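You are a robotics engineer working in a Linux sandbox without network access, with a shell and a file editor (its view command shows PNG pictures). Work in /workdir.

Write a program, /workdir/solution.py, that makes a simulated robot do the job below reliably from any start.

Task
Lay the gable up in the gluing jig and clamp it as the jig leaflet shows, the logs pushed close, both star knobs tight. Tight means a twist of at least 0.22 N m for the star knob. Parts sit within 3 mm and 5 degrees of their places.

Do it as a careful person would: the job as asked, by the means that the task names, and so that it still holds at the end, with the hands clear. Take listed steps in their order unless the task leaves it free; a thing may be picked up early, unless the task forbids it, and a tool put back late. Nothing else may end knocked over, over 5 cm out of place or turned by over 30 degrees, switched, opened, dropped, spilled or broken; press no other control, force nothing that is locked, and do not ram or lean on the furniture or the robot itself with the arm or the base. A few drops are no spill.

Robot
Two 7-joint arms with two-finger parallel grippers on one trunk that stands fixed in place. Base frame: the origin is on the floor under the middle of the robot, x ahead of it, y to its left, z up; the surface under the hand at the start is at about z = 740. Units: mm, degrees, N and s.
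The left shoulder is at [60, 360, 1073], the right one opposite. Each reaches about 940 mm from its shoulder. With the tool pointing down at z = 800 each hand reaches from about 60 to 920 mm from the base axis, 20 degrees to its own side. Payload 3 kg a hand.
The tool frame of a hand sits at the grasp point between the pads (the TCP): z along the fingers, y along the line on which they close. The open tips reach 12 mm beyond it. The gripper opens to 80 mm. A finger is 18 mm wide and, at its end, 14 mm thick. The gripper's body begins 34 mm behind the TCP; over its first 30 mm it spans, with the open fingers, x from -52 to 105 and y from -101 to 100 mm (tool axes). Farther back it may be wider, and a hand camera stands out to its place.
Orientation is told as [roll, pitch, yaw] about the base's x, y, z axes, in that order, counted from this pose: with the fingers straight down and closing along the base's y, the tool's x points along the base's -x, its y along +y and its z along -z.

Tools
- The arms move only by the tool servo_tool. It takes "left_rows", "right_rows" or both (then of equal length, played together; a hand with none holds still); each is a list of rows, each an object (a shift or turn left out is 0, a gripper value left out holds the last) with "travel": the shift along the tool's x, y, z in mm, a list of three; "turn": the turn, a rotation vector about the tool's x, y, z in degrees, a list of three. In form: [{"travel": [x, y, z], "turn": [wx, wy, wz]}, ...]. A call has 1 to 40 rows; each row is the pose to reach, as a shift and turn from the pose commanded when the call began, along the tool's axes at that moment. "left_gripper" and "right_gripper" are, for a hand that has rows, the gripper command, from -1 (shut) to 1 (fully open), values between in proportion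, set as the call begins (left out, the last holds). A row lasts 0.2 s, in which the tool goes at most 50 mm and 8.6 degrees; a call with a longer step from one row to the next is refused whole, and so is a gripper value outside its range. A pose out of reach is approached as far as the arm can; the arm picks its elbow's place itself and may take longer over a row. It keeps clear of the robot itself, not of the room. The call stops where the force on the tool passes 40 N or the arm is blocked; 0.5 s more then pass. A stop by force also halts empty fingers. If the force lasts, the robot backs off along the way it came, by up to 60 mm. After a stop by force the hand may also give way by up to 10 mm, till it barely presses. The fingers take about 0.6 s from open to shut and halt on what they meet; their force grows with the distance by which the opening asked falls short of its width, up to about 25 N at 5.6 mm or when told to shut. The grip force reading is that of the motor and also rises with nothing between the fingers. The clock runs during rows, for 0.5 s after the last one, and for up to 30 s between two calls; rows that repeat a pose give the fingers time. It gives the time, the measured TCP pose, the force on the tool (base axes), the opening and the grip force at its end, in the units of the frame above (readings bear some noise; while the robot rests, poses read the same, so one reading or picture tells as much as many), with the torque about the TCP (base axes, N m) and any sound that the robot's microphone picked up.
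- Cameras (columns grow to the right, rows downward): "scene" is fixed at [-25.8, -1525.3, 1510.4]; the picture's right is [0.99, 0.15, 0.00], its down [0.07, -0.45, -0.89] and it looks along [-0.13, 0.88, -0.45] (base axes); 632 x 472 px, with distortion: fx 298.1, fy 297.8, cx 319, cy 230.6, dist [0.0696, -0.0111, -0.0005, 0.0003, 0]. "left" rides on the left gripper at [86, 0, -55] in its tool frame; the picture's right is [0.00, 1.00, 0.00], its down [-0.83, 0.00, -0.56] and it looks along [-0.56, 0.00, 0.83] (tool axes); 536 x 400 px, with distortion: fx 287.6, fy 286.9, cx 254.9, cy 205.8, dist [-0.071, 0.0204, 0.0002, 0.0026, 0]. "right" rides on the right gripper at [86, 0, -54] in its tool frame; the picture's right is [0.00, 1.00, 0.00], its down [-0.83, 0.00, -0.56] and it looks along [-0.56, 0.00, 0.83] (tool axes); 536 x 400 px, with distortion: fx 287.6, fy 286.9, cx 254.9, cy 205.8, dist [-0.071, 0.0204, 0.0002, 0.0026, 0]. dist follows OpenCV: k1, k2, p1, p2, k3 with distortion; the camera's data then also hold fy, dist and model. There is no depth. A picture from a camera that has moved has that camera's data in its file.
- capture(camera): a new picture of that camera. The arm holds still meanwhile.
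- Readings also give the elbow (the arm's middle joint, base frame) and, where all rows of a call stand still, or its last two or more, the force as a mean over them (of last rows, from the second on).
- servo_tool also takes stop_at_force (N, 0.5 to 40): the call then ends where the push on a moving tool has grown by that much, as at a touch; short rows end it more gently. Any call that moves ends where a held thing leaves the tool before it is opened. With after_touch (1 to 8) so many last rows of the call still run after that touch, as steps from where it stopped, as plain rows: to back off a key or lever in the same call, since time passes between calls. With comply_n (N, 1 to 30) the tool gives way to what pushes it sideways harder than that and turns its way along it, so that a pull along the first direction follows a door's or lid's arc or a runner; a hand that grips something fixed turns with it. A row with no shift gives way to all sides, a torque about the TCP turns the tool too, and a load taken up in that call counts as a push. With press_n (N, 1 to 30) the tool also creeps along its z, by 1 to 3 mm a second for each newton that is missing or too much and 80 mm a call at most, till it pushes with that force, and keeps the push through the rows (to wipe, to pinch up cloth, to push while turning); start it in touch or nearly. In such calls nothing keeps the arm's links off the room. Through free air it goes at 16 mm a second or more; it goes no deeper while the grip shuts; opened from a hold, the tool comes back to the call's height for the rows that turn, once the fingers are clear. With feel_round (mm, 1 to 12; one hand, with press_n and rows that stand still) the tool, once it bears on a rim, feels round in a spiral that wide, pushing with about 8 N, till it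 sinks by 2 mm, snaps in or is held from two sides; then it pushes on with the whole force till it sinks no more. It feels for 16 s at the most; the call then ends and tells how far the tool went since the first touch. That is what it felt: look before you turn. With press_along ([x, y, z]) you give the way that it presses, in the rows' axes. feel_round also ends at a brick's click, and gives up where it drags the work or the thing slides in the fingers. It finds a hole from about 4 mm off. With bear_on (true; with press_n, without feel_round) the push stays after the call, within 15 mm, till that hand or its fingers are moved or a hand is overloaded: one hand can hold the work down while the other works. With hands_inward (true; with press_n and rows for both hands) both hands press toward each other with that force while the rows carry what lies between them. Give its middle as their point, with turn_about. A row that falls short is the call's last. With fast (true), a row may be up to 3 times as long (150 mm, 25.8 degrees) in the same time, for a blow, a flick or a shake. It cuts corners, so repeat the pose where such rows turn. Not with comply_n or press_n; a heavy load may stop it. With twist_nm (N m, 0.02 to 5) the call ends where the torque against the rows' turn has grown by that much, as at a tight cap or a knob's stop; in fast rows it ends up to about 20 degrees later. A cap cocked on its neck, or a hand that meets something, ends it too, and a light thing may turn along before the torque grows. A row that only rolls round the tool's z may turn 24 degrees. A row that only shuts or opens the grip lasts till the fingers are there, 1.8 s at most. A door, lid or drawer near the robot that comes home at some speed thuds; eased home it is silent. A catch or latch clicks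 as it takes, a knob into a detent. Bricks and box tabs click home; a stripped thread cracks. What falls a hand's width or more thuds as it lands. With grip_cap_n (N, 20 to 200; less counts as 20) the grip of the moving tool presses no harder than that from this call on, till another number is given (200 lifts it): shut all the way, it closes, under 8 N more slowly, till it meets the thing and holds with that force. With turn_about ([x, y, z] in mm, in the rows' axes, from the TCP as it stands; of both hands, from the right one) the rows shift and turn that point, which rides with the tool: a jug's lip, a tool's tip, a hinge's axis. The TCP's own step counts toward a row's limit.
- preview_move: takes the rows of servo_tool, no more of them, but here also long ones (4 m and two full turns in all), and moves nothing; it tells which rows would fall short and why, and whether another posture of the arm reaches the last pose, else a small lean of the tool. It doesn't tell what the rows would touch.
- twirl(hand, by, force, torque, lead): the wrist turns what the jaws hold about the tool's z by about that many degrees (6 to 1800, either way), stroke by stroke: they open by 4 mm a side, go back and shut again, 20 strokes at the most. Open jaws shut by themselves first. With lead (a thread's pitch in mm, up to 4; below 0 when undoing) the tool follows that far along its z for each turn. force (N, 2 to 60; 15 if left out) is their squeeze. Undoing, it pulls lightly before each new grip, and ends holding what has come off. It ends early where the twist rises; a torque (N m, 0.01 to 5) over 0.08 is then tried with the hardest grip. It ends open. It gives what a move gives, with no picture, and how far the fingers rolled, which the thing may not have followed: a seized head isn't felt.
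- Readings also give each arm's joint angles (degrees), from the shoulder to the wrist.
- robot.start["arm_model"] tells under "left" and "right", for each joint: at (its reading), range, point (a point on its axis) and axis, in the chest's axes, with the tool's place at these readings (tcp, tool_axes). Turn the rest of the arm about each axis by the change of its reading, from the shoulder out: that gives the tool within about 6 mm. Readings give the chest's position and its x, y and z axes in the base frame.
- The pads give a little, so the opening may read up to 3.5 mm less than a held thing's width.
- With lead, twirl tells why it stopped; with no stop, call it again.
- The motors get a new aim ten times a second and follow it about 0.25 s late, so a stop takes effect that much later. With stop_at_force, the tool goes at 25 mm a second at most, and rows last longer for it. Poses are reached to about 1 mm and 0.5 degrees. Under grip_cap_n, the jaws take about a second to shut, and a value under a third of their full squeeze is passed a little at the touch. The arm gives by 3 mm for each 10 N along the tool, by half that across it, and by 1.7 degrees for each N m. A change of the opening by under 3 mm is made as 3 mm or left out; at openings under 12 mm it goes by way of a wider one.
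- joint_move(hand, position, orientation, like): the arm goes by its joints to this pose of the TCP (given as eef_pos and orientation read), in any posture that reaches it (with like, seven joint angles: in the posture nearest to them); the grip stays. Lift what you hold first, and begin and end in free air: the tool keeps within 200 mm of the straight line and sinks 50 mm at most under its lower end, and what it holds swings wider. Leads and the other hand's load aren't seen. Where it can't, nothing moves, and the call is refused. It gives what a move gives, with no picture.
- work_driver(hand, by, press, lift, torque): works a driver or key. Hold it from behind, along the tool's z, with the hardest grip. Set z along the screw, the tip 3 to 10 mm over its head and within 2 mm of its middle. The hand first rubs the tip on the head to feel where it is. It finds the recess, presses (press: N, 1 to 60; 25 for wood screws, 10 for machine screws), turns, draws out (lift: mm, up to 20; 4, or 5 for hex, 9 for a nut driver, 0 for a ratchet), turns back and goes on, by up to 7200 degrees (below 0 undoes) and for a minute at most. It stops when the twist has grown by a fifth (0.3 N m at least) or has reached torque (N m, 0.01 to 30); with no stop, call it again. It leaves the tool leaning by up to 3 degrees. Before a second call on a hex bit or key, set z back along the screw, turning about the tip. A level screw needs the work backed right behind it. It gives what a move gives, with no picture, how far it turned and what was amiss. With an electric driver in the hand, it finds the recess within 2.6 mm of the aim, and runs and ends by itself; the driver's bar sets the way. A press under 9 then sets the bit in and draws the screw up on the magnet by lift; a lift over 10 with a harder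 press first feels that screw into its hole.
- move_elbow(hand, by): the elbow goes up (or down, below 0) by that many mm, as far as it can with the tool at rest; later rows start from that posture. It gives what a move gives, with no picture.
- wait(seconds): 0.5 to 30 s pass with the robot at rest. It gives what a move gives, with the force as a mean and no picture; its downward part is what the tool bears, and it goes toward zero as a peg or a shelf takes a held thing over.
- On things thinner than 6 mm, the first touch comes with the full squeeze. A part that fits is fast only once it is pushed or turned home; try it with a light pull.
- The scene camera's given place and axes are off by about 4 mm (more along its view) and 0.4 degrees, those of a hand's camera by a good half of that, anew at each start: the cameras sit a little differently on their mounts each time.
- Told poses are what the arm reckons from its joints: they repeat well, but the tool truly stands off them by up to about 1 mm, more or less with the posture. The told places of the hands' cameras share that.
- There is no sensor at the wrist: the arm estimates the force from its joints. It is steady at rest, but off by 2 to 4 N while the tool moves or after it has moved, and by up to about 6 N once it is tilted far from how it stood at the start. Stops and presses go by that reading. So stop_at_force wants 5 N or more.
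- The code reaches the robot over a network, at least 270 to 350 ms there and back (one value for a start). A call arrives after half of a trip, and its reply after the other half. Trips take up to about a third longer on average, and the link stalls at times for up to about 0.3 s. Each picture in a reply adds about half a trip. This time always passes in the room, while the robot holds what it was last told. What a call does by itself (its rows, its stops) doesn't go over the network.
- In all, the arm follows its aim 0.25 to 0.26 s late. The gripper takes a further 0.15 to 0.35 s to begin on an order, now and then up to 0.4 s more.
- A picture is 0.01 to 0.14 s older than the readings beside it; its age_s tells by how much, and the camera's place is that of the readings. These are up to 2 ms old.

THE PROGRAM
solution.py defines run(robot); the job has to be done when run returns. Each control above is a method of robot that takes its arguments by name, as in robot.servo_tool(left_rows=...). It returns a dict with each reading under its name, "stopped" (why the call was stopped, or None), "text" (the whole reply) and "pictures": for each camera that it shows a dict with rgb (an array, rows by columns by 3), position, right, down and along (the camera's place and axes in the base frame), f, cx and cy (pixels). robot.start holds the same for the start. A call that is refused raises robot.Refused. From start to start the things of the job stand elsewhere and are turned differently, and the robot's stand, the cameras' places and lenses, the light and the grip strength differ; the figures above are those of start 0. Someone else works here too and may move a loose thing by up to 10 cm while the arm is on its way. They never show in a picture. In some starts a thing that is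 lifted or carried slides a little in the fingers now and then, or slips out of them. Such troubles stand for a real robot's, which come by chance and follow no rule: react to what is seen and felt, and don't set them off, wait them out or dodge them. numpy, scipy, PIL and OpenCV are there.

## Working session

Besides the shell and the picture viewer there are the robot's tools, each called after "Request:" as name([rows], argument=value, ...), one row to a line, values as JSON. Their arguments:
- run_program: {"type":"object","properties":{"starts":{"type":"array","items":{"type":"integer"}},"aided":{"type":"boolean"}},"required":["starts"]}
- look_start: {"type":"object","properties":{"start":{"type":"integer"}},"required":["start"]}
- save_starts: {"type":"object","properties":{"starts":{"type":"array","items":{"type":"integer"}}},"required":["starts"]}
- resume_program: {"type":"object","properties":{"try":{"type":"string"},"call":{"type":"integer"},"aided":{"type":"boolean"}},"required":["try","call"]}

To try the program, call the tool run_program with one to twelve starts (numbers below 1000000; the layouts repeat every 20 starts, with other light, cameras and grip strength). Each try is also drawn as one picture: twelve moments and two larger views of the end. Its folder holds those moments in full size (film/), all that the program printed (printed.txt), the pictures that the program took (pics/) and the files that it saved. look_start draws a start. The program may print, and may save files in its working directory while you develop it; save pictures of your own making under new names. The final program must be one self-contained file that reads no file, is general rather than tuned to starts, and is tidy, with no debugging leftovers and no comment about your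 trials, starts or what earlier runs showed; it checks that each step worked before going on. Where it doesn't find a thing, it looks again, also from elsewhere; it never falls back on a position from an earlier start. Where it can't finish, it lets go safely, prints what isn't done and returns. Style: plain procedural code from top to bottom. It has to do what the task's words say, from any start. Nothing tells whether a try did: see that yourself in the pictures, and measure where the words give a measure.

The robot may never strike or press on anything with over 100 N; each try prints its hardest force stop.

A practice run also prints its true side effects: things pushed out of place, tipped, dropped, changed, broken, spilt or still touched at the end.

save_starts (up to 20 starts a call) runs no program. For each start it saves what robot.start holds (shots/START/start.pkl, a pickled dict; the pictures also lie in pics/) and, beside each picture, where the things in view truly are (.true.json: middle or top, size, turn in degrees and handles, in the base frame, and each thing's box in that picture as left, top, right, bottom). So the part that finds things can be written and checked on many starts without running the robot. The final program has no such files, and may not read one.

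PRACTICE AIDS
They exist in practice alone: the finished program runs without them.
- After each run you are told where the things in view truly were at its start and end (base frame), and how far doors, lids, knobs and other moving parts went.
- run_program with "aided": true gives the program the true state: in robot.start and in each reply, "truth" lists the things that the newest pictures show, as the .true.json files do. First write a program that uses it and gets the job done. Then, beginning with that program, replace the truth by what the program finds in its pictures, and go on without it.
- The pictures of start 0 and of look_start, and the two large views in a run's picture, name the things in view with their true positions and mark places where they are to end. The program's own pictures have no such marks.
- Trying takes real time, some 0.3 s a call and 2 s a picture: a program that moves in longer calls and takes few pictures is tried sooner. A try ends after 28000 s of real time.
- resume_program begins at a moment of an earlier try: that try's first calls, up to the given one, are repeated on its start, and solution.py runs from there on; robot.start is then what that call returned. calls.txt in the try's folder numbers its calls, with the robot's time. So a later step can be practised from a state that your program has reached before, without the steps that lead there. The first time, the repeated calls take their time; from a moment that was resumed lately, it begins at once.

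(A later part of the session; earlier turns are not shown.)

Request:
run_program(starts=[172,171,179,174,160,163], aided=true)

```text
start 172: the program ran to its end; ended at 2237 s after 975 calls; force stops 0; side effects: none; picture: runs/016_start172/film.png
truly, at the start (base frame, mm): eaves mitered log middle [631.0, 354.0, 756.0], turned -98.0 degrees; lower mitered log middle [491.0, 398.0, 756.0], turned -92.0 degrees; upper mitered log middle [684.0, 366.0, 756.0], turned -92.0 degrees; peak mitered log middle [726.0, 285.0, 756.0], turned 89.0 degrees; heel spacer middle [494.0, -302.0, 756.0], turned -166.0 degrees; clamping bar middle [492.0, -172.0, 755.0], turned -86.0 degrees; thick washer middle [620.0, -145.0, 758.0], turned -90.0 degrees; heel spacer middle [719.0, -185.0, 756.0], turned -106.0 degrees; clamping bar middle [435.0, -294.0, 746.0], turned -89.0 degrees; thick washer middle [620.0, -215.0, 758.0], turned -90.0 degrees; star knob middle [745.0, -344.0, 759.0], turned 33.0 degrees; star knob middle [632.0, -392.0, 751.0], turned -90.0 degrees; gable stock board middle [595.0, 382.0, 744.0], turned -92.0 degrees; clamp board middle [600.0, -235.0, 751.0], turned -90.0 degrees; gluing jig middle [620.0, 70.0, 771.0], turned -90.0 degrees; jig leaflet middle [875.0, 105.0, 873.0], turned -91.0 degrees
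truly, at the end (base frame, mm): eaves mitered log middle [560.0, 70.0, 768.0], turned -90.0 degrees; clamping bar middle [604.0, 14.0, 786.0], turned -22.0 degrees; clamping bar middle [628.0, 105.0, 781.0], turned 0.0 degrees; star knob middle [745.0, -344.0, 759.0], turned 33.0 degrees; star knob middle [632.0, -392.0, 751.0], turned -90.0 degrees
truly, parts that move: gift box left lid wing turns from 90 (shut) to 0 (open) degrees: 0 at the start, 0 to 0 on the way, 0 at the end
Setback: test drop of the lower log
Setback: test drop of the spacer
Setback: test drop of the spacer
Setback: the spacer was not found
Setback: the spacer was not found
Setback: test drop of the bar
Setback: test drop of the bar
Setback: the bar was not found
Setback: the bar was not found
Setback: the bar was not found
Setback: the bar was not found
Setback: the bar was not found
Setback: the bar was not found
Setback: the bar was not found
Setback: the bar was not found
Not done: bar, washer, washer, knob, knob

start 171: the program ran to its end; ended at 598 s after 252 calls; force stops 0; side effects: none; picture: runs/016_start171/film.png
truly, at the start (base frame, mm): eaves mitered log middle [575.0, 271.0, 756.0], turned -90.0 degrees; lower mitered log middle [446.0, 381.0, 756.0], turned -70.0 degrees; upper mitered log middle [640.0, 263.0, 756.0], turned -90.0 degrees; heel spacer middle [625.0, -436.0, 756.0], turned -58.0 degrees; clamping bar middle [383.0, -329.0, 746.0], turned 93.0 degrees; thick washer middle [570.0, -245.0, 758.0], turned -90.0 degrees; heel spacer middle [545.0, -477.0, 756.0], turned 149.0 degrees; clamping bar middle [500.0, -315.0, 755.0], turned -90.0 degrees; thick washer middle [570.0, -315.0, 758.0], turned -90.0 degrees; star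 knob middle [643.0, -372.0, 759.0], turned -177.0 degrees; star knob middle [447.0, -340.0, 759.0], turned -99.0 degrees; gable stock board middle [550.0, 275.0, 744.0], turned -90.0 degrees; clamp board middle [550.0, -335.0, 751.0], turned -90.0 degrees; gluing jig middle [570.0, -30.0, 771.0], turned -90.0 degrees; doll blanket middle [844.0, 425.0, 761.0], its own corners [[813.0, 425.0, 741.0], [821.0, 326.0, 742.0], [859.0, 357.0, 753.0], [948.0, 542.0, 750.0]], 29% lying open; jig leaflet middle [818.0, 14.0, 873.0], turned -89.0 degrees
truly, at the end (base frame, mm): eaves mitered log middle [575.0, 271.0, 756.0], turned -90.0 degrees; lower mitered log middle [432.0, -148.0, 753.0], turned -95.0 degrees; upper mitered log middle [552.0, -28.0, 768.0], turned -89.0 degrees; peak mitered log middle [572.0, -28.0, 768.0], turned -89.0 degrees; heel spacer middle [625.0, -436.0, 756.0], turned -58.0 degrees; clamping bar middle [383.0, -329.0, 746.0], turned 93.0 degrees; heel spacer middle [545.0, -477.0, 756.0], turned 149.0 degrees; clamping bar middle [500.0, -315.0, 755.0], turned -90.0 degrees; star knob middle [643.0, -372.0, 759.0], turned -177.0 degrees; star knob middle [447.0, -340.0, 759.0], turned -99.0 degrees
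truly, parts that move: gift box left side turns from 90 (shut) to 0 (open) degrees: 0 at the start, 0 to 0 on the way, 0 at the end; gift box left lid wing turns from 90 (shut) to 0 (open) degrees: 0 at the start, 0 to 0 on the way, 0 at the end; gift box lid flap turns from 90 (shut) to 0 (open) degrees: 0 at the start, 0 to 0 on the way, 0 at the end; gift box lid turns from 90 (shut) to 0 (open) degrees: 0 at the start, 0 to 0 on the way, 0 at the end
Setback: test drop of the lower log
Setback: the lower log had to be drawn clear first
Setback: the lower log had to be drawn clear first
Not done: lower log, eaves log, spacer, spacer, bar, bar, washer, washer, knob, knob

start 179: the program ran to its end; ended at 1710 s after 781 calls; force stops 0; side effects: none; picture: runs/016_start179/film.png
truly, at the start (base frame, mm): eaves mitered log middle [525.0, 321.0, 756.0], turned -90.0 degrees; lower mitered log middle [353.0, 288.0, 756.0], turned -90.0 degrees; upper mitered log middle [564.0, 303.0, 756.0], turned 85.0 degrees; peak mitered log middle [645.0, 380.0, 756.0], turned 123.0 degrees; heel spacer middle [415.0, -381.0, 756.0], turned 126.0 degrees; clamping bar middle [512.0, -391.0, 755.0], turned 77.0 degrees; thick washer middle [520.0, -195.0, 758.0], turned -90.0 degrees; heel spacer middle [657.0, -286.0, 753.0], turned 90.0 degrees; clamping bar middle [450.0, -265.0, 755.0], turned -90.0 degrees; thick washer middle [520.0, -265.0, 758.0], turned -90.0 degrees; star knob middle [629.0, -234.0, 759.0], turned -38.0 degrees; star knob middle [327.0, -335.0, 750.0], turned 128.0 degrees; gable stock board middle [500.0, 325.0, 744.0], turned -90.0 degrees; clamp board middle [500.0, -285.0, 751.0], turned -90.0 degrees; jig leaflet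 middle [772.0, 78.0, 873.0], turned -92.0 degrees; gluing jig middle [520.0, 20.0, 771.0], turned -90.0 degrees
truly, at the end (base frame, mm): eaves mitered log middle [460.0, 21.0, 768.0], turned -90.0 degrees; lower mitered log middle [480.0, 20.0, 768.0], turned -90.0 degrees; upper mitered log middle [499.0, 20.0, 768.0], turned -90.0 degrees; heel spacer middle [454.0, -279.0, 768.0], turned 137.0 degrees; clamping bar middle [512.0, -391.0, 755.0], turned 77.0 degrees; clamping bar middle [450.0, -265.0, 755.0], turned -90.0 degrees; star knob middle [629.0, -234.0, 759.0], turned -38.0 degrees; star knob middle [327.0, -335.0, 750.0], turned 128.0 degrees
truly, parts that move: gift box left lid wing turns from 90 (shut) to 0 (open) degrees: 0 at the start, 0 to 0 on the way, 0 at the end
Setback: test drop of the eaves log
Setback: test drop of the spacer
Setback: the spacer was not found
Setback: the spacer was not found
Setback: the spacer was not found
Setback: the spacer was not found
Setback: the spacer was not found
Setback: the spacer was not found
Setback: the spacer was not found
Setback: the spacer was not found
Setback: the spacer was not found
Not done: spacer, bar, bar, washer, washer, knob, knob

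start 174: the program ran to its end; ended at 2162 s after 945 calls; force stops 0; side effects: none; picture: runs/016_start174/film.png
truly, at the start (base frame, mm): eaves mitered log middle [500.0, 418.0, 756.0], turned 93.0 degrees; lower mitered log middle [377.0, 393.0, 756.0], turned -76.0 degrees; upper mitered log middle [451.0, 352.0, 756.0], turned -97.0 degrees; peak mitered log middle [673.0, 448.0, 751.0], turned 70.0 degrees; clamping bar middle [406.0, -170.0, 755.0], turned -90.0 degrees; thick washer middle [536.0, -100.0, 758.0], turned -90.0 degrees; heel spacer middle [602.0, -298.0, 756.0], turned -142.0 degrees; clamping bar middle [490.0, -255.0, 755.0], turned 86.0 degrees; thick washer middle [536.0, -170.0, 758.0], turned -90.0 degrees; star knob middle [587.0, -152.0, 759.0], turned -126.0 degrees; star knob middle [472.0, -125.0, 759.0], turned -23.0 degrees; clamp board middle [516.0, -190.0, 751.0], turned -90.0 degrees; gable stock board middle [500.0, 425.0, 744.0], turned -90.0 degrees; bed leaflet middle [789.0, -300.0, 873.0], turned -90.0 degrees; gluing jig middle [520.0, 120.0, 771.0], turned -90.0 degrees; jig leaflet middle [785.0, 170.0, 873.0], turned -90.0 degrees
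truly, at the end (base frame, mm): eaves mitered log middle [460.0, 120.0, 768.0], turned -90.0 degrees; lower mitered log middle [480.0, 120.0, 768.0], turned -90.0 degrees; upper mitered log middle [499.0, 120.0, 768.0], turned -90.0 degrees; peak mitered log middle [519.0, 120.0, 768.0], turned -90.0 degrees; heel spacer middle [596.0, 155.0, 768.0], turned 6.0 degrees; clamping bar middle [406.0, -170.0, 755.0], turned -90.0 degrees; heel spacer middle [594.0, 121.0, 768.0], turned 92.0 degrees; clamping bar middle [490.0, -255.0, 755.0], turned 86.0 degrees; star knob middle [587.0, -152.0, 759.0], turned -126.0 degrees; star knob middle [472.0, -125.0, 759.0], turned -23.0 degrees
Setback: test drop of the upper log
Setback: the upper log had to be drawn clear first
Setback: the upper log had to be drawn clear first
Setback: the upper log had to be drawn clear first
Setback: the upper log had to be drawn clear first
Setback: the upper log is no longer where it was
Setback: test drop of the lower log
Setback: the eaves log is no longer where it was
Setback: test drop of the spacer
Setback: the spacer was not found
Setback: the spacer was not found
Setback: the spacer was not found
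Setback: the spacer was not found
Setback: the spacer was not found
Setback: the spacer was not found
Setback: the spacer was not found
Setback: the spacer was not found
Setback: the spacer was not found
Not done: spacer, bar, bar, washer, washer, knob, knob

start 160: the program ran to its end; ended at 2021 s after 835 calls; force stops 0; side effects: none; picture: runs/016_start160/film.png
truly, at the start (base frame, mm): eaves mitered log middle [625.0, 321.0, 756.0], turned -90.0 degrees; lower mitered log middle [462.0, 302.0, 756.0], turned -70.0 degrees; upper mitered log middle [690.0, 313.0, 756.0], turned -90.0 degrees; peak mitered log middle [560.0, 403.0, 756.0], turned -118.0 degrees; heel spacer middle [523.0, -412.0, 756.0], turned -54.0 degrees; clamping bar middle [439.0, -377.0, 751.0], turned 92.0 degrees; thick washer middle [610.0, -201.0, 758.0], turned -88.0 degrees; clamping bar middle [530.0, -264.0, 755.0], turned 91.0 degrees; thick washer middle [613.0, -271.0, 758.0], turned -88.0 degrees; star knob middle [758.0, -267.0, 753.0], turned 166.0 degrees; star knob middle [673.0, -414.0, 759.0], turned 39.0 degrees; gable stock board middle [600.0, 325.0, 744.0], turned -90.0 degrees; gluing jig middle [620.0, 20.0, 771.0], turned -90.0 degrees; clamp board middle [594.0, -292.0, 751.0], turned -88.0 degrees; jig leaflet middle [872.0, 54.0, 873.0], turned -89.0 degrees; doll blanket middle [894.0, 475.0, 761.0], its own corners [[863.0, 475.0, 741.0], [871.0, 377.0, 742.0], [909.0, 408.0, 753.0], [998.0, 593.0, 750.0]], 29% lying open
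truly, at the end (base frame, mm): eaves mitered log middle [560.0, 20.0, 768.0], turned -90.0 degrees; lower mitered log middle [580.0, 20.0, 768.0], turned -90.0 degrees; upper mitered log middle [599.0, 20.0, 768.0], turned -90.0 degrees; peak mitered log middle [619.0, 20.0, 768.0], turned -90.0 degrees; heel spacer middle [662.0, -88.0, 774.0], turned 58.0 degrees; clamping bar middle [439.0, -377.0, 751.0], turned 92.0 degrees; clamping bar middle [530.0, -264.0, 755.0], turned 91.0 degrees; star knob middle [758.0, -267.0, 753.0], turned 166.0 degrees; star knob middle [674.0, -414.0, 759.0], turned 39.0 degrees
Setback: test drop of the peak log
Setback: test drop of the lower log
Setback: test drop of the spacer
Setback: the right arm did not get there
Setback: test drop of the spacer
Setback: the spacer was not found
Setback: the spacer was not found
Setback: the spacer was not found
Setback: the spacer was not found
Setback: the spacer was not found
Setback: the spacer was not found
Setback: the spacer was not found
Setback: the spacer was not found
Not done: spacer, bar, bar, washer, washer, knob, knob

start 163: the program ran to its end; ended at 2083 s after 779 calls; force stops 0; side effects: none; picture: runs/016_start163/film.png
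truly, at the start (base frame, mm): eaves mitered log middle [649.0, 256.0, 756.0], turned -90.0 degrees; lower mitered log middle [510.0, 228.0, 756.0], turned 106.0 degrees; upper mitered log middle [713.0, 272.0, 756.0], turned -89.0 degrees; peak mitered log middle [582.0, 285.0, 756.0], turned -89.0 degrees; heel spacer middle [541.0, -447.0, 756.0], turned 147.0 degrees; clamping bar middle [540.0, -315.0, 755.0], turned -90.0 degrees; thick washer middle [670.0, -245.0, 758.0], turned -90.0 degrees; heel spacer middle [652.0, -493.0, 747.0], turned -110.0 degrees; clamping bar middle [600.0, -315.0, 755.0], turned -90.0 degrees; thick washer middle [670.0, -315.0, 758.0], turned -90.0 degrees; star knob middle [763.0, -309.0, 759.0], turned 72.0 degrees; star knob middle [816.0, -426.0, 753.0], turned 115.0 degrees; gable stock board middle [622.0, 282.0, 744.0], turned -89.0 degrees; clamp board middle [650.0, -335.0, 751.0], turned -90.0 degrees; gluing jig middle [670.0, -30.0, 771.0], turned -90.0 degrees; jig leaflet middle [919.0, 10.0, 873.0], turned -92.0 degrees
truly, at the end (base frame, mm): eaves mitered log middle [610.0, -30.0, 768.0], turned -90.0 degrees; lower mitered log middle [629.0, -30.0, 768.0], turned -90.0 degrees; clamping bar middle [677.0, 6.0, 781.0], turned 0.0 degrees; clamping bar middle [677.0, -64.0, 781.0], turned 0.0 degrees; star knob middle [703.0, 5.0, 801.0], turned 15.0 degrees; star knob middle [625.0, -33.0, 794.0], turned -180.0 degrees
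truly, parts that move: gift box left lid wing turns from 90 (shut) to 0 (open) degrees: 0 at the start, 0 to 0 on the way, 0 at the end; gift box left back ear turns from 90 (shut) to 0 (open) degrees: 0 at the start, 0 to 0 on the way, 0 at the end; gift box left side turns from 90 (shut) to 0 (open) degrees: 0 at the start, 0 to 0 on the way, 0 at the end; gift box left front ear turns from 90 (shut) to 0 (open) degrees: -0 at the start, -0 to -0 on the way, -0 at the end
Setback: test drop of the peak log
Setback: test drop of the bar
Setback: the bar is no longer where it was
Setback: the bar is no longer where it was
Setback: the bar was not found
Setback: test drop of the washer
Setback: test drop of the washer
Setback: the washer had to be drawn clear first
Setback: the knob is no longer where it was
Setback: test drop of the knob
Setback: the fingers met something beside the knob
Setback: the knob is out of reach
Setback: the fingers met something beside the knob
Setback: the knob was not found
Setback: the fingers met something beside the knob
Setback: the knob is no longer where it was
Setback: the knob is out of reach
Not done: knob
```

```bash
cd /workdir; ls; wc -l src/*; ls runs | tail -20; df -h . | tail -1
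```

```text
dev
pics
runs
shots
solution.py
src
src_v1
start0
truth_all.txt
   59 src/00_head.py
  129 src/10_geometry.py
   19 src/20_shapes.py
  171 src/30_fit.py
  233 src/40_find.py
  221 src/50_plan.py
  120 src/60_move.py
  381 src/70_steps.py
   77 src/80_run.py
 1410 total
011_start136
012_start136
013_start136
014_start125
015_start141
015_start142
015_start145
015_start147
015_start150
015_start152
015_start155
015_start156
015_start157
015_start158
016_start160
016_start163
016_start171
016_start172
016_start174
016_start179
/dev/vda        252G  5.7G   76G   7% /
```

```bash
cd /workdir; cat src/00_head.py src/10_geometry.py src/20_shapes.py
```

```text
"""Lay the gable up in the gluing jig and clamp it as the leaflet shows.

The four logs are laid and pushed home, peak first. The heel spacers, the clamping bars,
the washers and the star knobs follow, and the knobs are turned tight. Everything is
located by fitting its known edges to the hand cameras' pictures: before it is taken,
while it is held and after it is let go. Lengths are in mm, angles in degrees, forces in N.
"""
from contextlib import suppress
from types import SimpleNamespace

import cv2
import numpy as np
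from scipy.spatial import ConvexHull
from scipy.spatial.transform import Rotation

# The table and the things on it. The jig's measures count from the middle of its base's top.
TABLE_Z = 740.0
MAP_X, MAP_Y = (150.0, 950.0), (-760.0, 760.0)
BOARD_HEIGHT, JIG_HEIGHT, PEG_HEIGHT = 9.0, 21.0, 8.0
FENCE_X, STUD_X, PIN_X, POST_Y = 8.95, 34.2, 76.2, 35.0
STUD_TOP, PIN_TOP = 41.0, 23.0
LOG_WIDTH = 19.5
LEAFLET_X = 298.0  # from the bench to the leaflets' feet
LOGS = ("peak log", "upper log", "lower log", "eaves log")
CLAMP_PARTS = ("bar", "washer", "spacer", "knob")

# For each kind: the mix of log red, green and blue in which it stands out.
CONTRAST = {"jig": (1, 0, -1), "board": (0, 0, -1), "spacer": (1, 0, 0), "bar": (1, 0, -1),
            "washer": (0, 0, 1), "knob": (-1, 0, 0), **dict.fromkeys(LOGS, (1, 0, 0))}
# Its log of red over blue, less that of the jig's base.
TINT = {"spacer": -0.12, "bar": 0.58, "washer": -0.65, "knob": -0.65, **dict.fromkeys(LOGS, -0.27)}
# The share of its edges that must be seen for it to count as found.
FOUND = {"bar": 0.35, "spacer": 0.5, "washer": 0.55, "knob": 0.27, **dict.fromkeys(LOGS, 0.33)}
# Where along it the pads take it, best first: the camera must see an end or a hole.
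GRIP_AT = {"peak log": (0, -15, 15), "upper log": (0, -25, 20), "lower log": (-10, -40, 20),
           "eaves log": (-30, -55, 0), "bar": (47, 30, 60, 5), "spacer": (0,), "washer": (0,), "knob": (0,)}

# The robot.
SIDE = {"left": 1, "right": -1}
SHOULDER = np.array([60.0, 360.0, 1073.0])
NEAREST, FARTHEST = 224.0, 706.0
FINGERS_DOWN = np.diag([-1.0, 1.0, -1.0, 1.0])
FINGER_THICKNESS = 14.0
CAMERA_PLACE, WRIST_PLACE = np.array([86.0, 0.0, -55.0]), np.array([0.0, 0.0, -207.0])
TRAVEL_Z = TABLE_Z + 105.0
TOUCH_FORCE = 7.0
KNOB_TORQUE, KNOB_PITCH = 0.3, 1.25
TRIES_PER_STEP = 9

# What the program knows as it goes along; start_job fills it.
job = SimpleNamespace()


class Mishap(Exception):
    """A step did not go as planned and has to be tried again."""


class Shortfall(Mishap):
    """The arm did not get to where it was sent."""
# ---------------------------------------------------------------- geometry

def wrap(angle):
    return (angle + 180.0) % 360.0 - 180.0


def frame(place=(0, 0, 0), angles=(0, 0, 0)):
    """4 x 4 pose from a place and roll, pitch, yaw."""
    pose = np.eye(4)
    pose[:3, :3] = Rotation.from_euler("xyz", angles, degrees=True).as_matrix()
    pose[:3, 3] = place
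    return pose


def stepped(step):
    """4 x 4 pose from a shift and a rotation vector."""
    pose = np.eye(4)
    pose[:3, :3] = cv2.Rodrigues(np.radians(step[3:6]))[0]
    pose[:3, 3] = step[:3]
    return pose


def inverse(pose):
    return np.linalg.inv(pose)


def apply(pose, points):
    return np.asarray(points, float) @ pose[:3, :3].T + pose[:3, 3]


def yaw_of(pose):
    return np.degrees(np.arctan2(pose[1, 0], pose[0, 0]))


def tilt_of(pose):
    return np.degrees(np.arccos(np.clip(pose[2, 2], -1, 1)))


def tool_frame(aim):
    """Pose of the tool for an aim [x, y, z, roll, pitch, yaw]."""
    return frame(aim[:3], aim[3:]) @ FINGERS_DOWN


def aim_of(tool, near_yaw):
    """The aim for a tool pose, with the yaw counted on from near_yaw."""
    angles = Rotation.from_matrix((tool @ FINGERS_DOWN)[:3, :3]).as_euler("xyz", degrees=True)
    angles[2] = near_yaw + wrap(angles[2] - near_yaw)
    return np.r_[tool[:3, 3], angles]


def circle(radius, x=0.0, y=0.0, lobes=0.0, count=24):
    angle = np.arange(count) * 2 * np.pi / count
    radii = radius + lobes * np.cos(6 * angle)
    return np.c_[x + radii * np.cos(angle), y + radii * np.sin(angle)]


def rectangle(x0, x1, y0, y1):
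    return np.array([[x0, y0], [x1, y0], [x1, y1], [x0, y1]], float)


def extruded(outline, z0, z1):
    return np.array([[x, y, z] for x, y in outline for z in (z0, z1)])


def convex(corners):
    """The planes round some corners: inside, all of planes @ [x, y, z, 1] are negative."""
    return np.unique(np.round(ConvexHull(corners).equations, 5), axis=0)


def make_shape(prisms, holes=(), spacing=4.0):
    """A body of prisms (anticlockwise outline, foot, top) with holes through it.

    Its edges are sampled as rows of place, direction and the normals of the two faces
    that meet there. Samples of long edges weigh less, so that ends and holes count."""
    rows = []
    for index, (outline, z0, z1) in enumerate(list(prisms) + [(o[::-1], a, b) for o, a, b in holes]):
        is_hole, is_round = index >= len(prisms), len(outline) > 8
        sides = np.roll(outline, -1, axis=0) - outline
        lengths = np.linalg.norm(sides, axis=1)
        along = np.c_[sides / lengths[:, None], np.zeros(len(sides))]
        outward = np.cross(along, [0, 0, 1])
        owner = 0 if is_hole else index
        for k, corner in enumerate(outline):
            count = max(1, int(round(lengths[k] / spacing)))
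            for share in (np.arange(count) + 0.5) / count:
                for z, up in ((z0, -1), (z1, 1)) if z1 - z0 > spacing else ((z1, 1),):
                    wall = [0, 0, up] if is_hole else outward[k]
                    rows.append(np.r_[corner + share * sides[k], z, along[k], wall, 0, 0, up,
                                      0, owner, min(1, 8 / count)])
            count = 0 if is_hole else int(round((z1 - z0) / spacing))
            for z in z0 + (np.arange(count) + 0.5) * (z1 - z0) / max(count, 1):
                rows.append(np.r_[corner, z, 0, 0, 1, outward[k], outward[k - 1], is_round, owner, 1])
    rows = np.array(rows)
    pieces = [extruded(*prism) for prism in prisms]
    return {"points": rows[:, 0:3], "tangents": rows[:, 3:6], "face_a": rows[:, 6:9],
            "face_b": rows[:, 9:12], "smooth": rows[:, 12] > 0, "owner": rows[:, 13], "weight": rows[:, 14],
            "pieces": pieces, "solids": [convex(piece) for piece in pieces],
            "corners": np.vstack(pieces), "outline": prisms[0][0], "span": prisms[0][1:],
            "round": len(prisms[0][0]) > 8}


def log_shape(length):
    """A mitred log lies along x; its short side faces +y."""
    long, short, half = length / 2, length / 2 - LOG_WIDTH, LOG_WIDTH / 2
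    outline = np.array([[-long, -half], [long, -half], [short, half], [-short, half]])
    return make_shape([(outline, -7, 7)], spacing=4.5)


def jig_shape():
    """The jig's base, fence, pins and studs; the gable's peak points along x."""
    head = np.array([[FENCE_X, -35.1], [22.5, -39.4], [22.5, 39.4], [FENCE_X, 35.1]])
    wing = np.array([head[3], head[2], [-65.0, 126.7], [-65.0, 109.1]])
    prisms = [(rectangle(-99.4, 99.4, -137.2, 137.2), -JIG_HEIGHT, 0)]
    prisms += [(outline, 0, 9.65) for outline in (head, wing, (wing * [1, -1])[::-1])]
    for y in (-POST_Y, POST_Y):
        prisms += [(circle(4, PIN_X, y, count=12), 0, PIN_TOP - 0.6), (circle(4, STUD_X, y, count=12), 0, STUD_TOP - 1.5)]
    return make_shape(prisms, spacing=5.0)


def finger_corners(opening, margin=0.0):
    """Corners of the four convex pieces that make the two fingers, in the tool frame."""
    pieces = []
    for side in (-1, 1):
        for levels in (((12.0 + margin, 0, 14.5, 9), (-5.5 - margin, 0, 16, 9)),
                       ((-5.5, 7, 16, 9.5), (-22, 13, 27, 11), (-36, 13, 27, 11))):
            pieces.append(np.array([[x * (half + margin), side * (opening / 2 + y), z]
                                    for z, inner, outer, half in levels for x in (-1, 1)
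                                    for y in (inner - margin, outer + margin)]))
    return pieces
SHAPES = {
    "jig": jig_shape(),
    "board": make_shape([(rectangle(-150, 150, -145, 145), -BOARD_HEIGHT, 0)], spacing=10.0),
    "peg": make_shape([(circle(7), -10, 6)]),
    **{name: log_shape(109 + 2 * LOG_WIDTH * row) for row, name in enumerate(LOGS)},
    "spacer": make_shape([(circle(13.05, count=32), -7, 7)], [(circle(4.1, count=16), -7, 7)], 3.0),
    "bar": make_shape([(rectangle(-81.8, 81.8, -10.75, 10.75), -6, 6)],
                      [(circle(4.7, x, count=16), -6, 6) for x in (26, 68)], 5.0),
    "washer": make_shape([(circle(12.1, count=32), -1.5, 1.5)], [(circle(4.5, count=16), -1.5, 1.5)]),
    "knob": make_shape([(circle(16.95, lobes=1.9, count=48), -2, 10.3), (circle(9.4), -10.5, -2)],
                       [(circle(4.7, count=20), -10.5, 10.3)], 3.0),
}
JIG_LABEL = extruded(rectangle(-95, -81, -45, 45), 0, 0.2)

# The leaflet's steps: each part and its place in the jig.
STEPS = [(name, frame((FENCE_X - LOG_WIDTH * (row + 0.5), 0, 7), (0, 0, -90))) for row, name in enumerate(LOGS)]
STEPS += [(kind, frame((x, y, z))) for kind, x, z in
          (("spacer", PIN_X, 7), ("bar", STUD_X - 26, 20), ("washer", STUD_X, 27.5), ("knob", STUD_X, 39.5))
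          for y in (POST_Y, -POST_Y)]
```

```bash
cd /workdir; cat src/30_fit.py src/40_find.py
```

```text
# ---------------------------------------------------------------- fitting shapes to pictures

def make_view(picture, hand, tool, opening):
    """A picture with all that is needed to compare shapes with it."""
    camera = np.eye(4)
    camera[:3, :3] = Rotation.from_matrix(np.array([picture[k] for k in ("right", "down", "along")]).T).as_matrix()
    camera[:3, 3] = picture["position"]
    raw = np.asarray(picture["rgb"], np.float32)
    image = cv2.GaussianBlur(raw, (0, 0), 0.8)
    slope = np.abs(cv2.Sobel(image, cv2.CV_32F, 1, 1, ksize=3)).mean(axis=2)
    back = inverse(tool)
    return {"hand": hand, "camera": camera, "tool": tool, "opening": opening, "image": image,
            "noise": 0.15 + 0.25 * float(np.median(slope)),
            "lens": (picture["f"], picture.get("fy", picture["f"]), picture["cx"], picture["cy"],
                     *picture.get("dist", (0, 0, 0, 0, 0))),
            "fingers": [convex(piece) @ back for piece in finger_corners(opening, 1.0)]}


def camera_of(view):
    """The camera's true pose: the told one, corrected for how it sits on its mount."""
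    return view["camera"] @ job.mount[view["hand"]]


def pixels(view, local):
    """Picture coordinates of points given in the camera's frame."""
    fx, fy, cx, cy, k1, k2, p1, p2, k3 = view["lens"]
    depth = np.maximum(local[..., 2], 1.0)
    x, y = np.clip(local[..., 0] / depth, -1.5, 1.5), np.clip(local[..., 1] / depth, -1.5, 1.5)
    r = x * x + y * y
    gain = 1 + r * (k1 + r * (k2 + r * k3))
    return np.stack([fx * (x * gain + 2 * p1 * x * y + p2 * (r + 2 * x * x)) + cx,
                     fy * (y * gain + p1 * (r + 2 * y * y) + 2 * p2 * x * y) + cy], axis=-1)


def project(view, points):
    return pixels(view, apply(inverse(camera_of(view)), points))


def in_picture(view, at, margin=3):
    height, width = view["image"].shape[:2]
    return np.all((at > margin) & (at < [width - 1 - margin, height - 1 - margin]), axis=-1)


def sample(image, at):
    at = at.astype(np.float32)
    return cv2.remap(image, at[..., 0], at[..., 1], cv2.INTER_LINEAR, borderMode=cv2.BORDER_REPLICATE)


def hidden_by(planes, points, eye):
    """Which points have the convex solid between them and the eye."""
    near = points @ planes[:, :3].T + planes[:, 3]
    far = planes[:, :3] @ eye + planes[:, 3]
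    crossing = near / np.where(np.abs(near - far) < 1e-9, 1e-9, near - far)
    enters = np.where(near > 0, np.where(far < near, crossing, 9.0), 0.0).max(axis=1)
    leaves = np.where((near <= 0) & (far > 0), crossing, 1.0).min(axis=1)
    return leaves - enters > 0.004


def solids_of(things):
    return [planes @ inverse(thing.pose) for thing in things for planes in SHAPES[thing.kind]["solids"]]


def visible_edges(view, kind, pose, others=()):
    """Indices of the shape's edge samples that this view can show."""
    shape = SHAPES[kind]
    eye = camera_of(view)[:3, 3]
    local_eye = apply(inverse(pose), eye)
    sight = local_eye - shape["points"]
    sight /= np.linalg.norm(sight, axis=1)[:, None]
    a, b = (shape["face_a"] * sight).sum(axis=1), (shape["face_b"] * sight).sum(axis=1)
    shown = np.where(shape["smooth"], a * b < 0, (a > 0.1) | (b > 0.1))
    points = apply(pose, shape["points"])
    index = np.flatnonzero(shown & in_picture(view, project(view, points)))
    if len(shape["solids"]) > 1:
        for owner, planes in enumerate(shape["solids"]):
            index = index[(shape["owner"][index] == owner) | ~hidden_by(planes, shape["points"][index], local_eye)]
    for planes in list(others) + view["fingers"]:
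        index = index[~hidden_by(planes, points[index], eye)]
    return index


def find_edges(view, at, normal, span):
    """How far along each normal the picture has its edge, and how sure that is (0 to 1)."""
    offsets = np.arange(-np.ceil(span) - 3, np.ceil(span) + 4)
    line = at[:, None] + offsets[None, :, None] * normal[:, None]
    tangent = (normal[:, ::-1] * [1, -1])[:, None]
    left, middle, right = (sample(view["image"], line + shift * tangent) for shift in (-1.3, 0, 1.3))
    profile = (left + middle + right) / 3
    slope = np.linalg.norm(profile[:, 2:] - profile[:, :-2], axis=2) / 2
    askew = np.linalg.norm(right - left, axis=2)[:, 1:-1] / 2.6
    before, peak, after = slope[:, 1:-3], slope[:, 2:-2], slope[:, 3:-1]
    floor = np.minimum(slope[:, :-4], slope[:, 4:])
    clear = np.maximum(peak - floor, 0) / (view["noise"] + 0.01 * profile[:, 3:-3].mean(axis=2))
    sure = (peak >= before) * (peak > after) * clear ** 2 / (clear ** 2 + 4) * np.exp(-4 * (askew[:, 2:-2] / (peak + 1e-6)) ** 2)
    where = offsets[3:-3] + 0.5 * (before - after) / np.minimum(before - 2 * peak + after, -1e-6)
    best = np.argmax(sure * np.log(2 + clear) * np.exp(-np.minimum((where / span) ** 2, 50)), axis=1)
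    rows = np.arange(len(at))
    return np.clip(where[rows, best], -span - 1, span + 1), sure[rows, best]


def edge_terms(view, kind, pose, index, span):
    """Misses of the edge samples, their sureness, and their change with a step of the camera."""
    shape = SHAPES[kind]
    to_camera = inverse(camera_of(view)) @ pose
    local = apply(to_camera, shape["points"][index])
    moved = pixels(view, local + 0.1 * np.r_[np.zeros((1, 3)), np.eye(3)][:, None])
    change = np.moveaxis(moved[1:] - moved[0], 0, 2) * 10
    tangent = np.einsum("nij,nj->ni", change, shape["tangents"][index] @ to_camera[:3, :3].T)
    normal = tangent[:, ::-1] * [1, -1] / (np.linalg.norm(tangent, axis=1)[:, None] + 1e-9)
    miss, sure = find_edges(view, moved[0], normal, span)
    pull = np.einsum("ni,nij->nj", normal, change)
    return miss, sure, local, pull, to_camera


def fit(views, kind, start, slack, others=(), spans=(6, 6, 4, 4, 2.5, 2.5, 1.5), axes=None, mount_slack=None):
    """Fit a shape's pose to the edges in the views, searching so many pixels (spans) in turn.

    slack is how far the pose may plausibly be from start, along and about the given axes
    (the base's if none). With mount_slack the camera's seat on its mount is fitted as well."""
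    hand = views[0]["hand"]
    pivot = np.eye(4) if axes is None else axes.copy()
    pivot[:3, 3] = start[:3, 3]
    prior = 1 / np.r_[slack, np.full(6, 1e-6) if mount_slack is None else mount_slack] ** 2
    total, pose, mount = np.zeros(12), start, job.mount[hand]
    for count, span in enumerate(spans):
        if count % 2 == 0:
            shown = [visible_edges(view, kind, pose, others) for view in views]
        matrix, vector = np.diag(prior), -prior * total
        for view, index in zip(views, shown):
            if len(index) < 8:
                continue
            miss, sure, local, pull, to_camera = edge_terms(view, kind, pose, index, span)
            turn = camera_of(view)[:3, :3].T @ pivot[:3, :3]
            lever = np.radians(np.cross(local - to_camera[:3, 3], pull))
            rows = np.c_[pull @ turn, lever @ turn, -pull, -np.radians(np.cross(local, pull))]
            weight = sure / (1 + (2.5 * miss / span) ** 2) ** 2
            matrix += rows.T @ (rows * weight[:, None])
            vector += rows.T @ (weight * miss)
        total += np.linalg.solve(matrix, vector)
        pose = pivot @ stepped(total[:6]) @ inverse(pivot) @ start
        if mount_slack is not None:
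            job.mount[hand] = mount @ stepped(total[6:])
    return pose


def support(views, kind, pose, others=(), whole=False):
    """The share of a shape's edges that the views bear out; with whole, its weakest side counts too."""
    shape = SHAPES[kind]
    seen, expected = np.zeros((2, len(shape["points"])))
    for view in views:
        index = visible_edges(view, kind, pose, others)
        if len(index) >= 8:
            miss, sure = edge_terms(view, kind, pose, index, 1.5)[:2]
            seen[index] += sure * np.exp(-0.5 * (miss / 0.9) ** 2) * shape["weight"][index]
            expected[index] += shape["weight"][index]
    share = seen.sum() / max(expected.sum(), 25)
    if whole and (not shape["round"] or abs(pose[2, 2]) < 0.6):
        if shape["round"]:
            crosswise, lengthwise = shape["tangents"][:, 2] > 0.9, np.cross(pose[2, :3], [0, 0, 1])
        else:
            crosswise, lengthwise = np.abs(shape["tangents"][:, 0]) < 0.9, [1, 0, 0]
        groups = [~crosswise] + [crosswise & (side * shape["points"] @ lengthwise > 0) for side in (-1, 1)]
        share = np.sqrt(share * min(seen[group].sum() / max(expected[group].sum(), 4) for group in groups))
    return share


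def best_fit(views, kind, starts, slack, others=(), whole=False, **options):
    """The best of the fits from several starting poses, as a thing with a kind, pose and score."""
    poses = [fit(views, kind, start, slack, others, **options) for start in starts]
    scores = [support(views, kind, pose, others, whole) for pose in poses]
    return SimpleNamespace(kind=kind, pose=poses[np.argmax(scores)], score=max(scores), views=views)
# ---------------------------------------------------------------- finding things

def grid(step):
    """The x and y of a map of the work area: x grows along its rows, y down its columns."""
    return np.meshgrid(np.arange(MAP_X[0], MAP_X[1], step), np.arange(MAP_Y[0], MAP_Y[1], step))


def height_map(things, margin=0):
    """The height of the table and the things on it, mm by mm, with each widened by margin."""
    heights = np.full(grid(1.0)[0].shape, job.table_z, np.float32)
    pieces = [apply(thing.pose, piece) for thing in things for piece in SHAPES[thing.kind]["pieces"]]
    for corners in sorted(pieces, key=lambda piece: piece[:, 2].max()):
        hull = cv2.convexHull(np.round((corners[:, :2] - [MAP_X[0], MAP_Y[0]]) * 16).astype(np.int32))
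        cv2.fillConvexPoly(heights, hull, float(corners[:, 2].max()), shift=4)
    return cv2.dilate(heights, cv2.getStructuringElement(cv2.MORPH_ELLIPSE, (2 * margin + 1,) * 2))


def map_cells(points):
    """The rows and the columns of points in a height map."""
    return tuple(np.round(np.clip(points[:, axis], low, high - 1) - low).astype(int)
                 for axis, (low, high) in ((1, MAP_Y), (0, MAP_X)))


def height_at(heights, points):
    return heights[map_cells(points)]


def placed_things():
    return [SimpleNamespace(kind=STEPS[step][0], pose=job.jig @ place) for step, place in job.placed.items()]


def all_things(but=None):
    things = [SimpleNamespace(kind="jig", pose=job.jig)] + list(job.boards.values()) + job.pegs
    return things + placed_things() + [part for part in job.loose if part is not but]


def top_view(view, height, depth=MAP_X, left_out=()):
    """The slopes (x + iy) of the picture's log colours as laid on a level plane, and where it shows that."""
    x, y = grid(2.0)
    at = project(view, np.dstack([x, y, np.full_like(x, height)]))
    free = np.ones(view["image"].shape[:2], np.uint8)
    for piece in [apply(view["tool"], piece) for piece in finger_corners(view["opening"], 1.0)] + list(left_out):
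        cv2.fillConvexPoly(free, cv2.convexHull(project(view, piece).astype(np.int32)), 0)
    colours = cv2.GaussianBlur(sample(np.log(view["image"] + 4), at), (0, 0), 1.0)
    shown = in_picture(view, at, 5) & (cv2.erode(sample(free, at), np.ones((5, 5))) > 0)
    slopes = np.gradient(colours, axis=1) + 1j * np.gradient(colours, axis=0)
    return slopes, shown & (x > depth[0]) & (x < depth[1])


def outline_stamp(outline, yaw, radius):
    """The slopes round a turned outline on the map, with its ends as strong as its sides."""
    half = int(radius / 2) + 6
    area = np.zeros((2 * half + 1, 2 * half + 1), np.uint8)
    corners = outline @ frame(angles=(0, 0, yaw))[:2, :2].T / 2 + half
    cv2.fillPoly(area, [np.round(corners * 16).astype(np.int32)], 255, shift=4)
    area, turn = cv2.GaussianBlur(area.astype(np.float32), (0, 0), 1.2), np.exp(1j * np.radians(yaw))
    slopes = (np.gradient(area, axis=1) + 1j * np.gradient(area, axis=0)) / turn
    return (slopes.real / np.abs(slopes.real).sum() + 1j * slopes.imag / np.abs(slopes.imag).sum()) * turn / 2


def outline_matches(kind, signed, unsigned):
    """How well a kind's outline matches the edges all over the map, yaw by yaw.

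    The round parts glint, so their rims and holes are also sought among edges of any colour and sign."""
    def match(edges, stamp):
        return sum(cv2.filter2D(np.float32(half(edges)), -1, np.float32(half(stamp)), borderType=cv2.BORDER_CONSTANT)
                   for half in (np.real, np.imag))

    outline = SHAPES[kind]["outline"]
    radius = np.linalg.norm(outline, axis=1).max()
    if SHAPES[kind]["round"]:
        rim, hole = (outline_stamp(circle(size), 0, radius) for size in (radius, 4.5))
        both = sum(share * stamp ** 2 / (np.abs(stamp) + 1e-9) for share, stamp in ((0.67, rim), (0.33, hole)))
        yield np.maximum(match(signed, rim), match(unsigned, both)), 0
        return
    on_its_edge = rectangle(outline[:, 0].min(), outline[:, 0].max(), -8, 8)
    for yaw in np.arange(0, 360 if kind in LOGS else 180, 360 / radius):
        yield match(signed, outline_stamp(outline, yaw, radius)), yaw
        if kind in LOGS + ("bar",) and yaw < 180:
            yield 0.9 * match(signed, outline_stamp(on_its_edge, yaw, radius)), yaw


def spot(top_views, kind, count, known=()):
    """The likeliest places [x, y, yaw] of a thing's outline in the top views, apart from known things."""
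    seen = sum(shown.astype(np.float32) for _, shown in top_views)
    left, top, width, height = cv2.boundingRect((seen > 0).astype(np.uint8))
    box = np.s_[top:top + height, left:left + width]
    signed = unsigned = 0
    for slopes, shown in top_views:
        share, own = shown[box] / np.maximum(seen[box], 1), slopes[box] @ np.float32(CONTRAST[kind])
        signed = signed + share * own / np.sqrt(np.abs(own) ** 2 + 0.003)
        unsigned = unsigned + share * (slopes[box] ** 2).sum(axis=2) / ((np.abs(slopes[box]) ** 2).sum(axis=2) + 0.006)
    best, best_yaw = np.zeros((2, height, width), np.float32)
    for match, yaw in outline_matches(kind, signed, unsigned):
        best_yaw[match > best] = yaw
        best = np.maximum(best, match)
    best[height_map(known, 2)[::2, ::2][box] > job.table_z + 1] = 0
    x, y = (values[box] for values in grid(2.0))
    places = []
    while len(places) < count and best.max() > 0.25:
        peak = np.unravel_index(np.argmax(best), best.shape)
        places.append((x[peak], y[peak], best_yaw[peak]))
        best[np.hypot(x - x[peak], y - y[peak]) < 22] = 0
    return places


def attitudes(kind, yaw, by_a_step):
    """How a part may lie: flat, and otherwise. Only by a step can it lean."""
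    turns = [frame(angles=(0, 0, turn)) for turn in {"bar": (0, 180), "knob": (0, 30)}.get(kind, (0,))]
    if SHAPES[kind]["round"]:
        tilts = {"spacer": [90], "knob": [39, 90, 180], "washer": []}[kind] + [22] * by_a_step
        tipped = [(0, tilt, way) for tilt in tilts for way in range(0, 360, 360 if tilt == 180 else 45)]
    else:
        tipped = [(roll, 0, yaw) for roll in [-90, 90] + [-30, 0, 30] * by_a_step]
    return ([frame(angles=(0, 0, yaw)) @ turn for turn in turns],
            [frame(angles=angles) @ turn for angles in tipped for turn in turns])


def identify(views, kind, x, y, yaw, heights):
    """The pose in which a part near x, y best explains the views."""
    shape = SHAPES[kind]
    under = height_at(heights, apply(frame((x, y, 0), (0, 0, yaw)), shape["points"] * [1.05, 1.3, 1]))
    by_a_step = int(np.ptp(under) > 3)
    levels = set(np.percentile(under, (0, 50, 100), method="nearest"))
    levels |= {level + PEG_HEIGHT for level in levels if kind == "washer"}
    flat, tipped = attitudes(kind, yaw, by_a_step)
    parts = []
    for turned, level in [(turned, level) for turned in flat for level in levels] + [(t, None) for t in tipped]:
        start = frame((x, y, (level or np.mean(under)) - apply(turned, shape["corners"])[:, 2].min())) @ turned
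        slack = [5, 5, 0.7, 0.4, 0.4, 8] if level else [5, 5, 4, 12, 12, 12]
        part = best_fit(views, kind, [start], slack, whole=True, spans=(8, 8, 5, 4, 2.5, 2.5, 1.5))
        if level or by_a_step or tilt_of(part.pose) > 30:
            part.score *= resting_well(part, heights) * (1.0 if level else 0.9 if tilt_of(part.pose) < 55 else 0.85)
            parts.append(part)
    return max(parts, key=lambda part: part.score)


def resting_well(part, heights):
    """1 for a part that lies on what is under it; less as it sinks into that or floats."""
    points = apply(part.pose, SHAPES[part.kind]["points"])
    gaps = points[:, 2] - height_at(heights, points)
    floats = gaps.min() - (PEG_HEIGHT + 3) * (part.kind == "washer")
    return np.exp(-(max(-np.percentile(gaps, 10) - 3, floats - 3, 0) / 4) ** 2)


def identify_again(views, part):
    """Try all the ways a part may lie once more, now centred on it."""
    heights = height_map(all_things(but=part))
    again = identify(views, part.kind, *part.pose[:2, 3], yaw_of(part.pose), heights)
    same = best_fit(views, part.kind, [part.pose], slack_of(part), whole=True)
    same.score *= 0.9 * resting_well(same, heights)
    return max(again, same, key=lambda part: part.score)


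def slack_of(part):
    """How far a closer look may shift and turn a part that has been found."""
    return [3, 3, 0.7, 0.3, 0.3, 4] if tilt_of(part.pose) < 2 else [3, 3, 3, 6, 6, 6]


def tint(views, kind, pose, inset):
    """The log of red over blue where the views show a thing, a little inside its edges."""
    colours = [np.ones((1, 3))]
    for view in views:
        points = SHAPES[kind]["points"][visible_edges(view, kind, pose)] * inset
        if len(points):
            colours.append(sample(view["image"], project(view, apply(pose, points))[None])[0])
    red, _, blue = np.log(np.vstack(colours) + 4).T
    return np.median(red - blue)


def likeness(views, kind, pose):
    """1 where the views show the right colour for a part at this pose, less where they do not."""
    off = tint(views, kind, pose, 0.7) - job.jig_tint[views[0]["hand"]] - TINT[kind]
    return np.exp(-(max(abs(off) - 0.3, 0) / 0.25) ** 2)


def find_parts(views, kinds):
    """Add the loose parts of these kinds that the views show to those that are known."""
    level = job.table_z + 21
    fittings = [apply(job.jig, piece) for piece in SHAPES["jig"]["pieces"][1:] + [JIG_LABEL]]
    tops = [top_view(view, level, job.jig[0, 3] + np.array([-270, 195]), fittings) for view in views]
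    for kind in kinds:
        missing = (sum(name == kind and step not in job.placed for step, (name, _) in enumerate(STEPS))
                   - sum(part.kind == kind for part in job.loose))
        if missing <= 0:
            continue
        heights = height_map(all_things())
        known = job.loose + [thing for thing in placed_things() if thing.kind == kind or kind in LOGS]
        parts = []
        for x, y, yaw in spot(tops, kind, missing + 9, known):
            if sum(part.score > FOUND[kind] + 0.2 for part in parts) >= missing:
                break
            if likeness(views, kind, frame((x, y, level - 7), (0, 0, yaw))) < 0.3:
                continue
            part = identify(views, kind, x, y, yaw, heights)
            if part.score > 0.6 * FOUND[kind]:
                part = identify_again(views, part)
                part.score *= likeness(views, kind, part.pose) * 0.85 ** times_doubted(part)
                parts = [other for other in parts if distance(other, part) > 15 or other.score > part.score]
                if part.score > FOUND[kind] and all(distance(other, part) > 15 for other in parts + job.loose):
                    parts.append(part)
        job.loose += sorted(parts, key=lambda part: -part.score)[:missing]


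def distance(thing, other):
    return np.linalg.norm(thing.pose[:2, 3] - other.pose[:2, 3])


def times_doubted(part):
    """How often a closer look has failed to show such a part at this place."""
    return sum(other.kind == part.kind and distance(other, part) < 6 for other in job.doubted)


def find_board(views, side):
    """Note the board on that side of the jig, if the views show it."""
    tops = [top_view(view, job.table_z + BOARD_HEIGHT) for view in views]
    starts = [frame((x, y, job.table_z + BOARD_HEIGHT), (0, 0, yaw + turn))
              for x, y, yaw in spot(tops, "board", 1) for turn in (0, 90)]
    if starts:
        board = best_fit(views, "board", starts, [5, 5, 0.5, 0.1, 0.1, 3])
        if board.score > 0.25:
            job.boards[side] = board


def find_open_table(views):
    """Note where along the row of leaflets the views show only the bare, blue table."""
    ys = np.arange(*MAP_Y)
    points = np.c_[np.full_like(ys, job.bench[0] + LEAFLET_X + 40), ys, np.full_like(ys, job.table_z)]
    for view in views:
        at = project(view, points)
        red, _, blue = np.log(sample(view["image"], at[None])[0] + 4).T
        bare = in_picture(view, at) & (red - blue < job.jig_tint[view["hand"]] - 0.8)
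        job.no_leaflet |= np.convolve(bare, np.ones(41), "same") > 40
```

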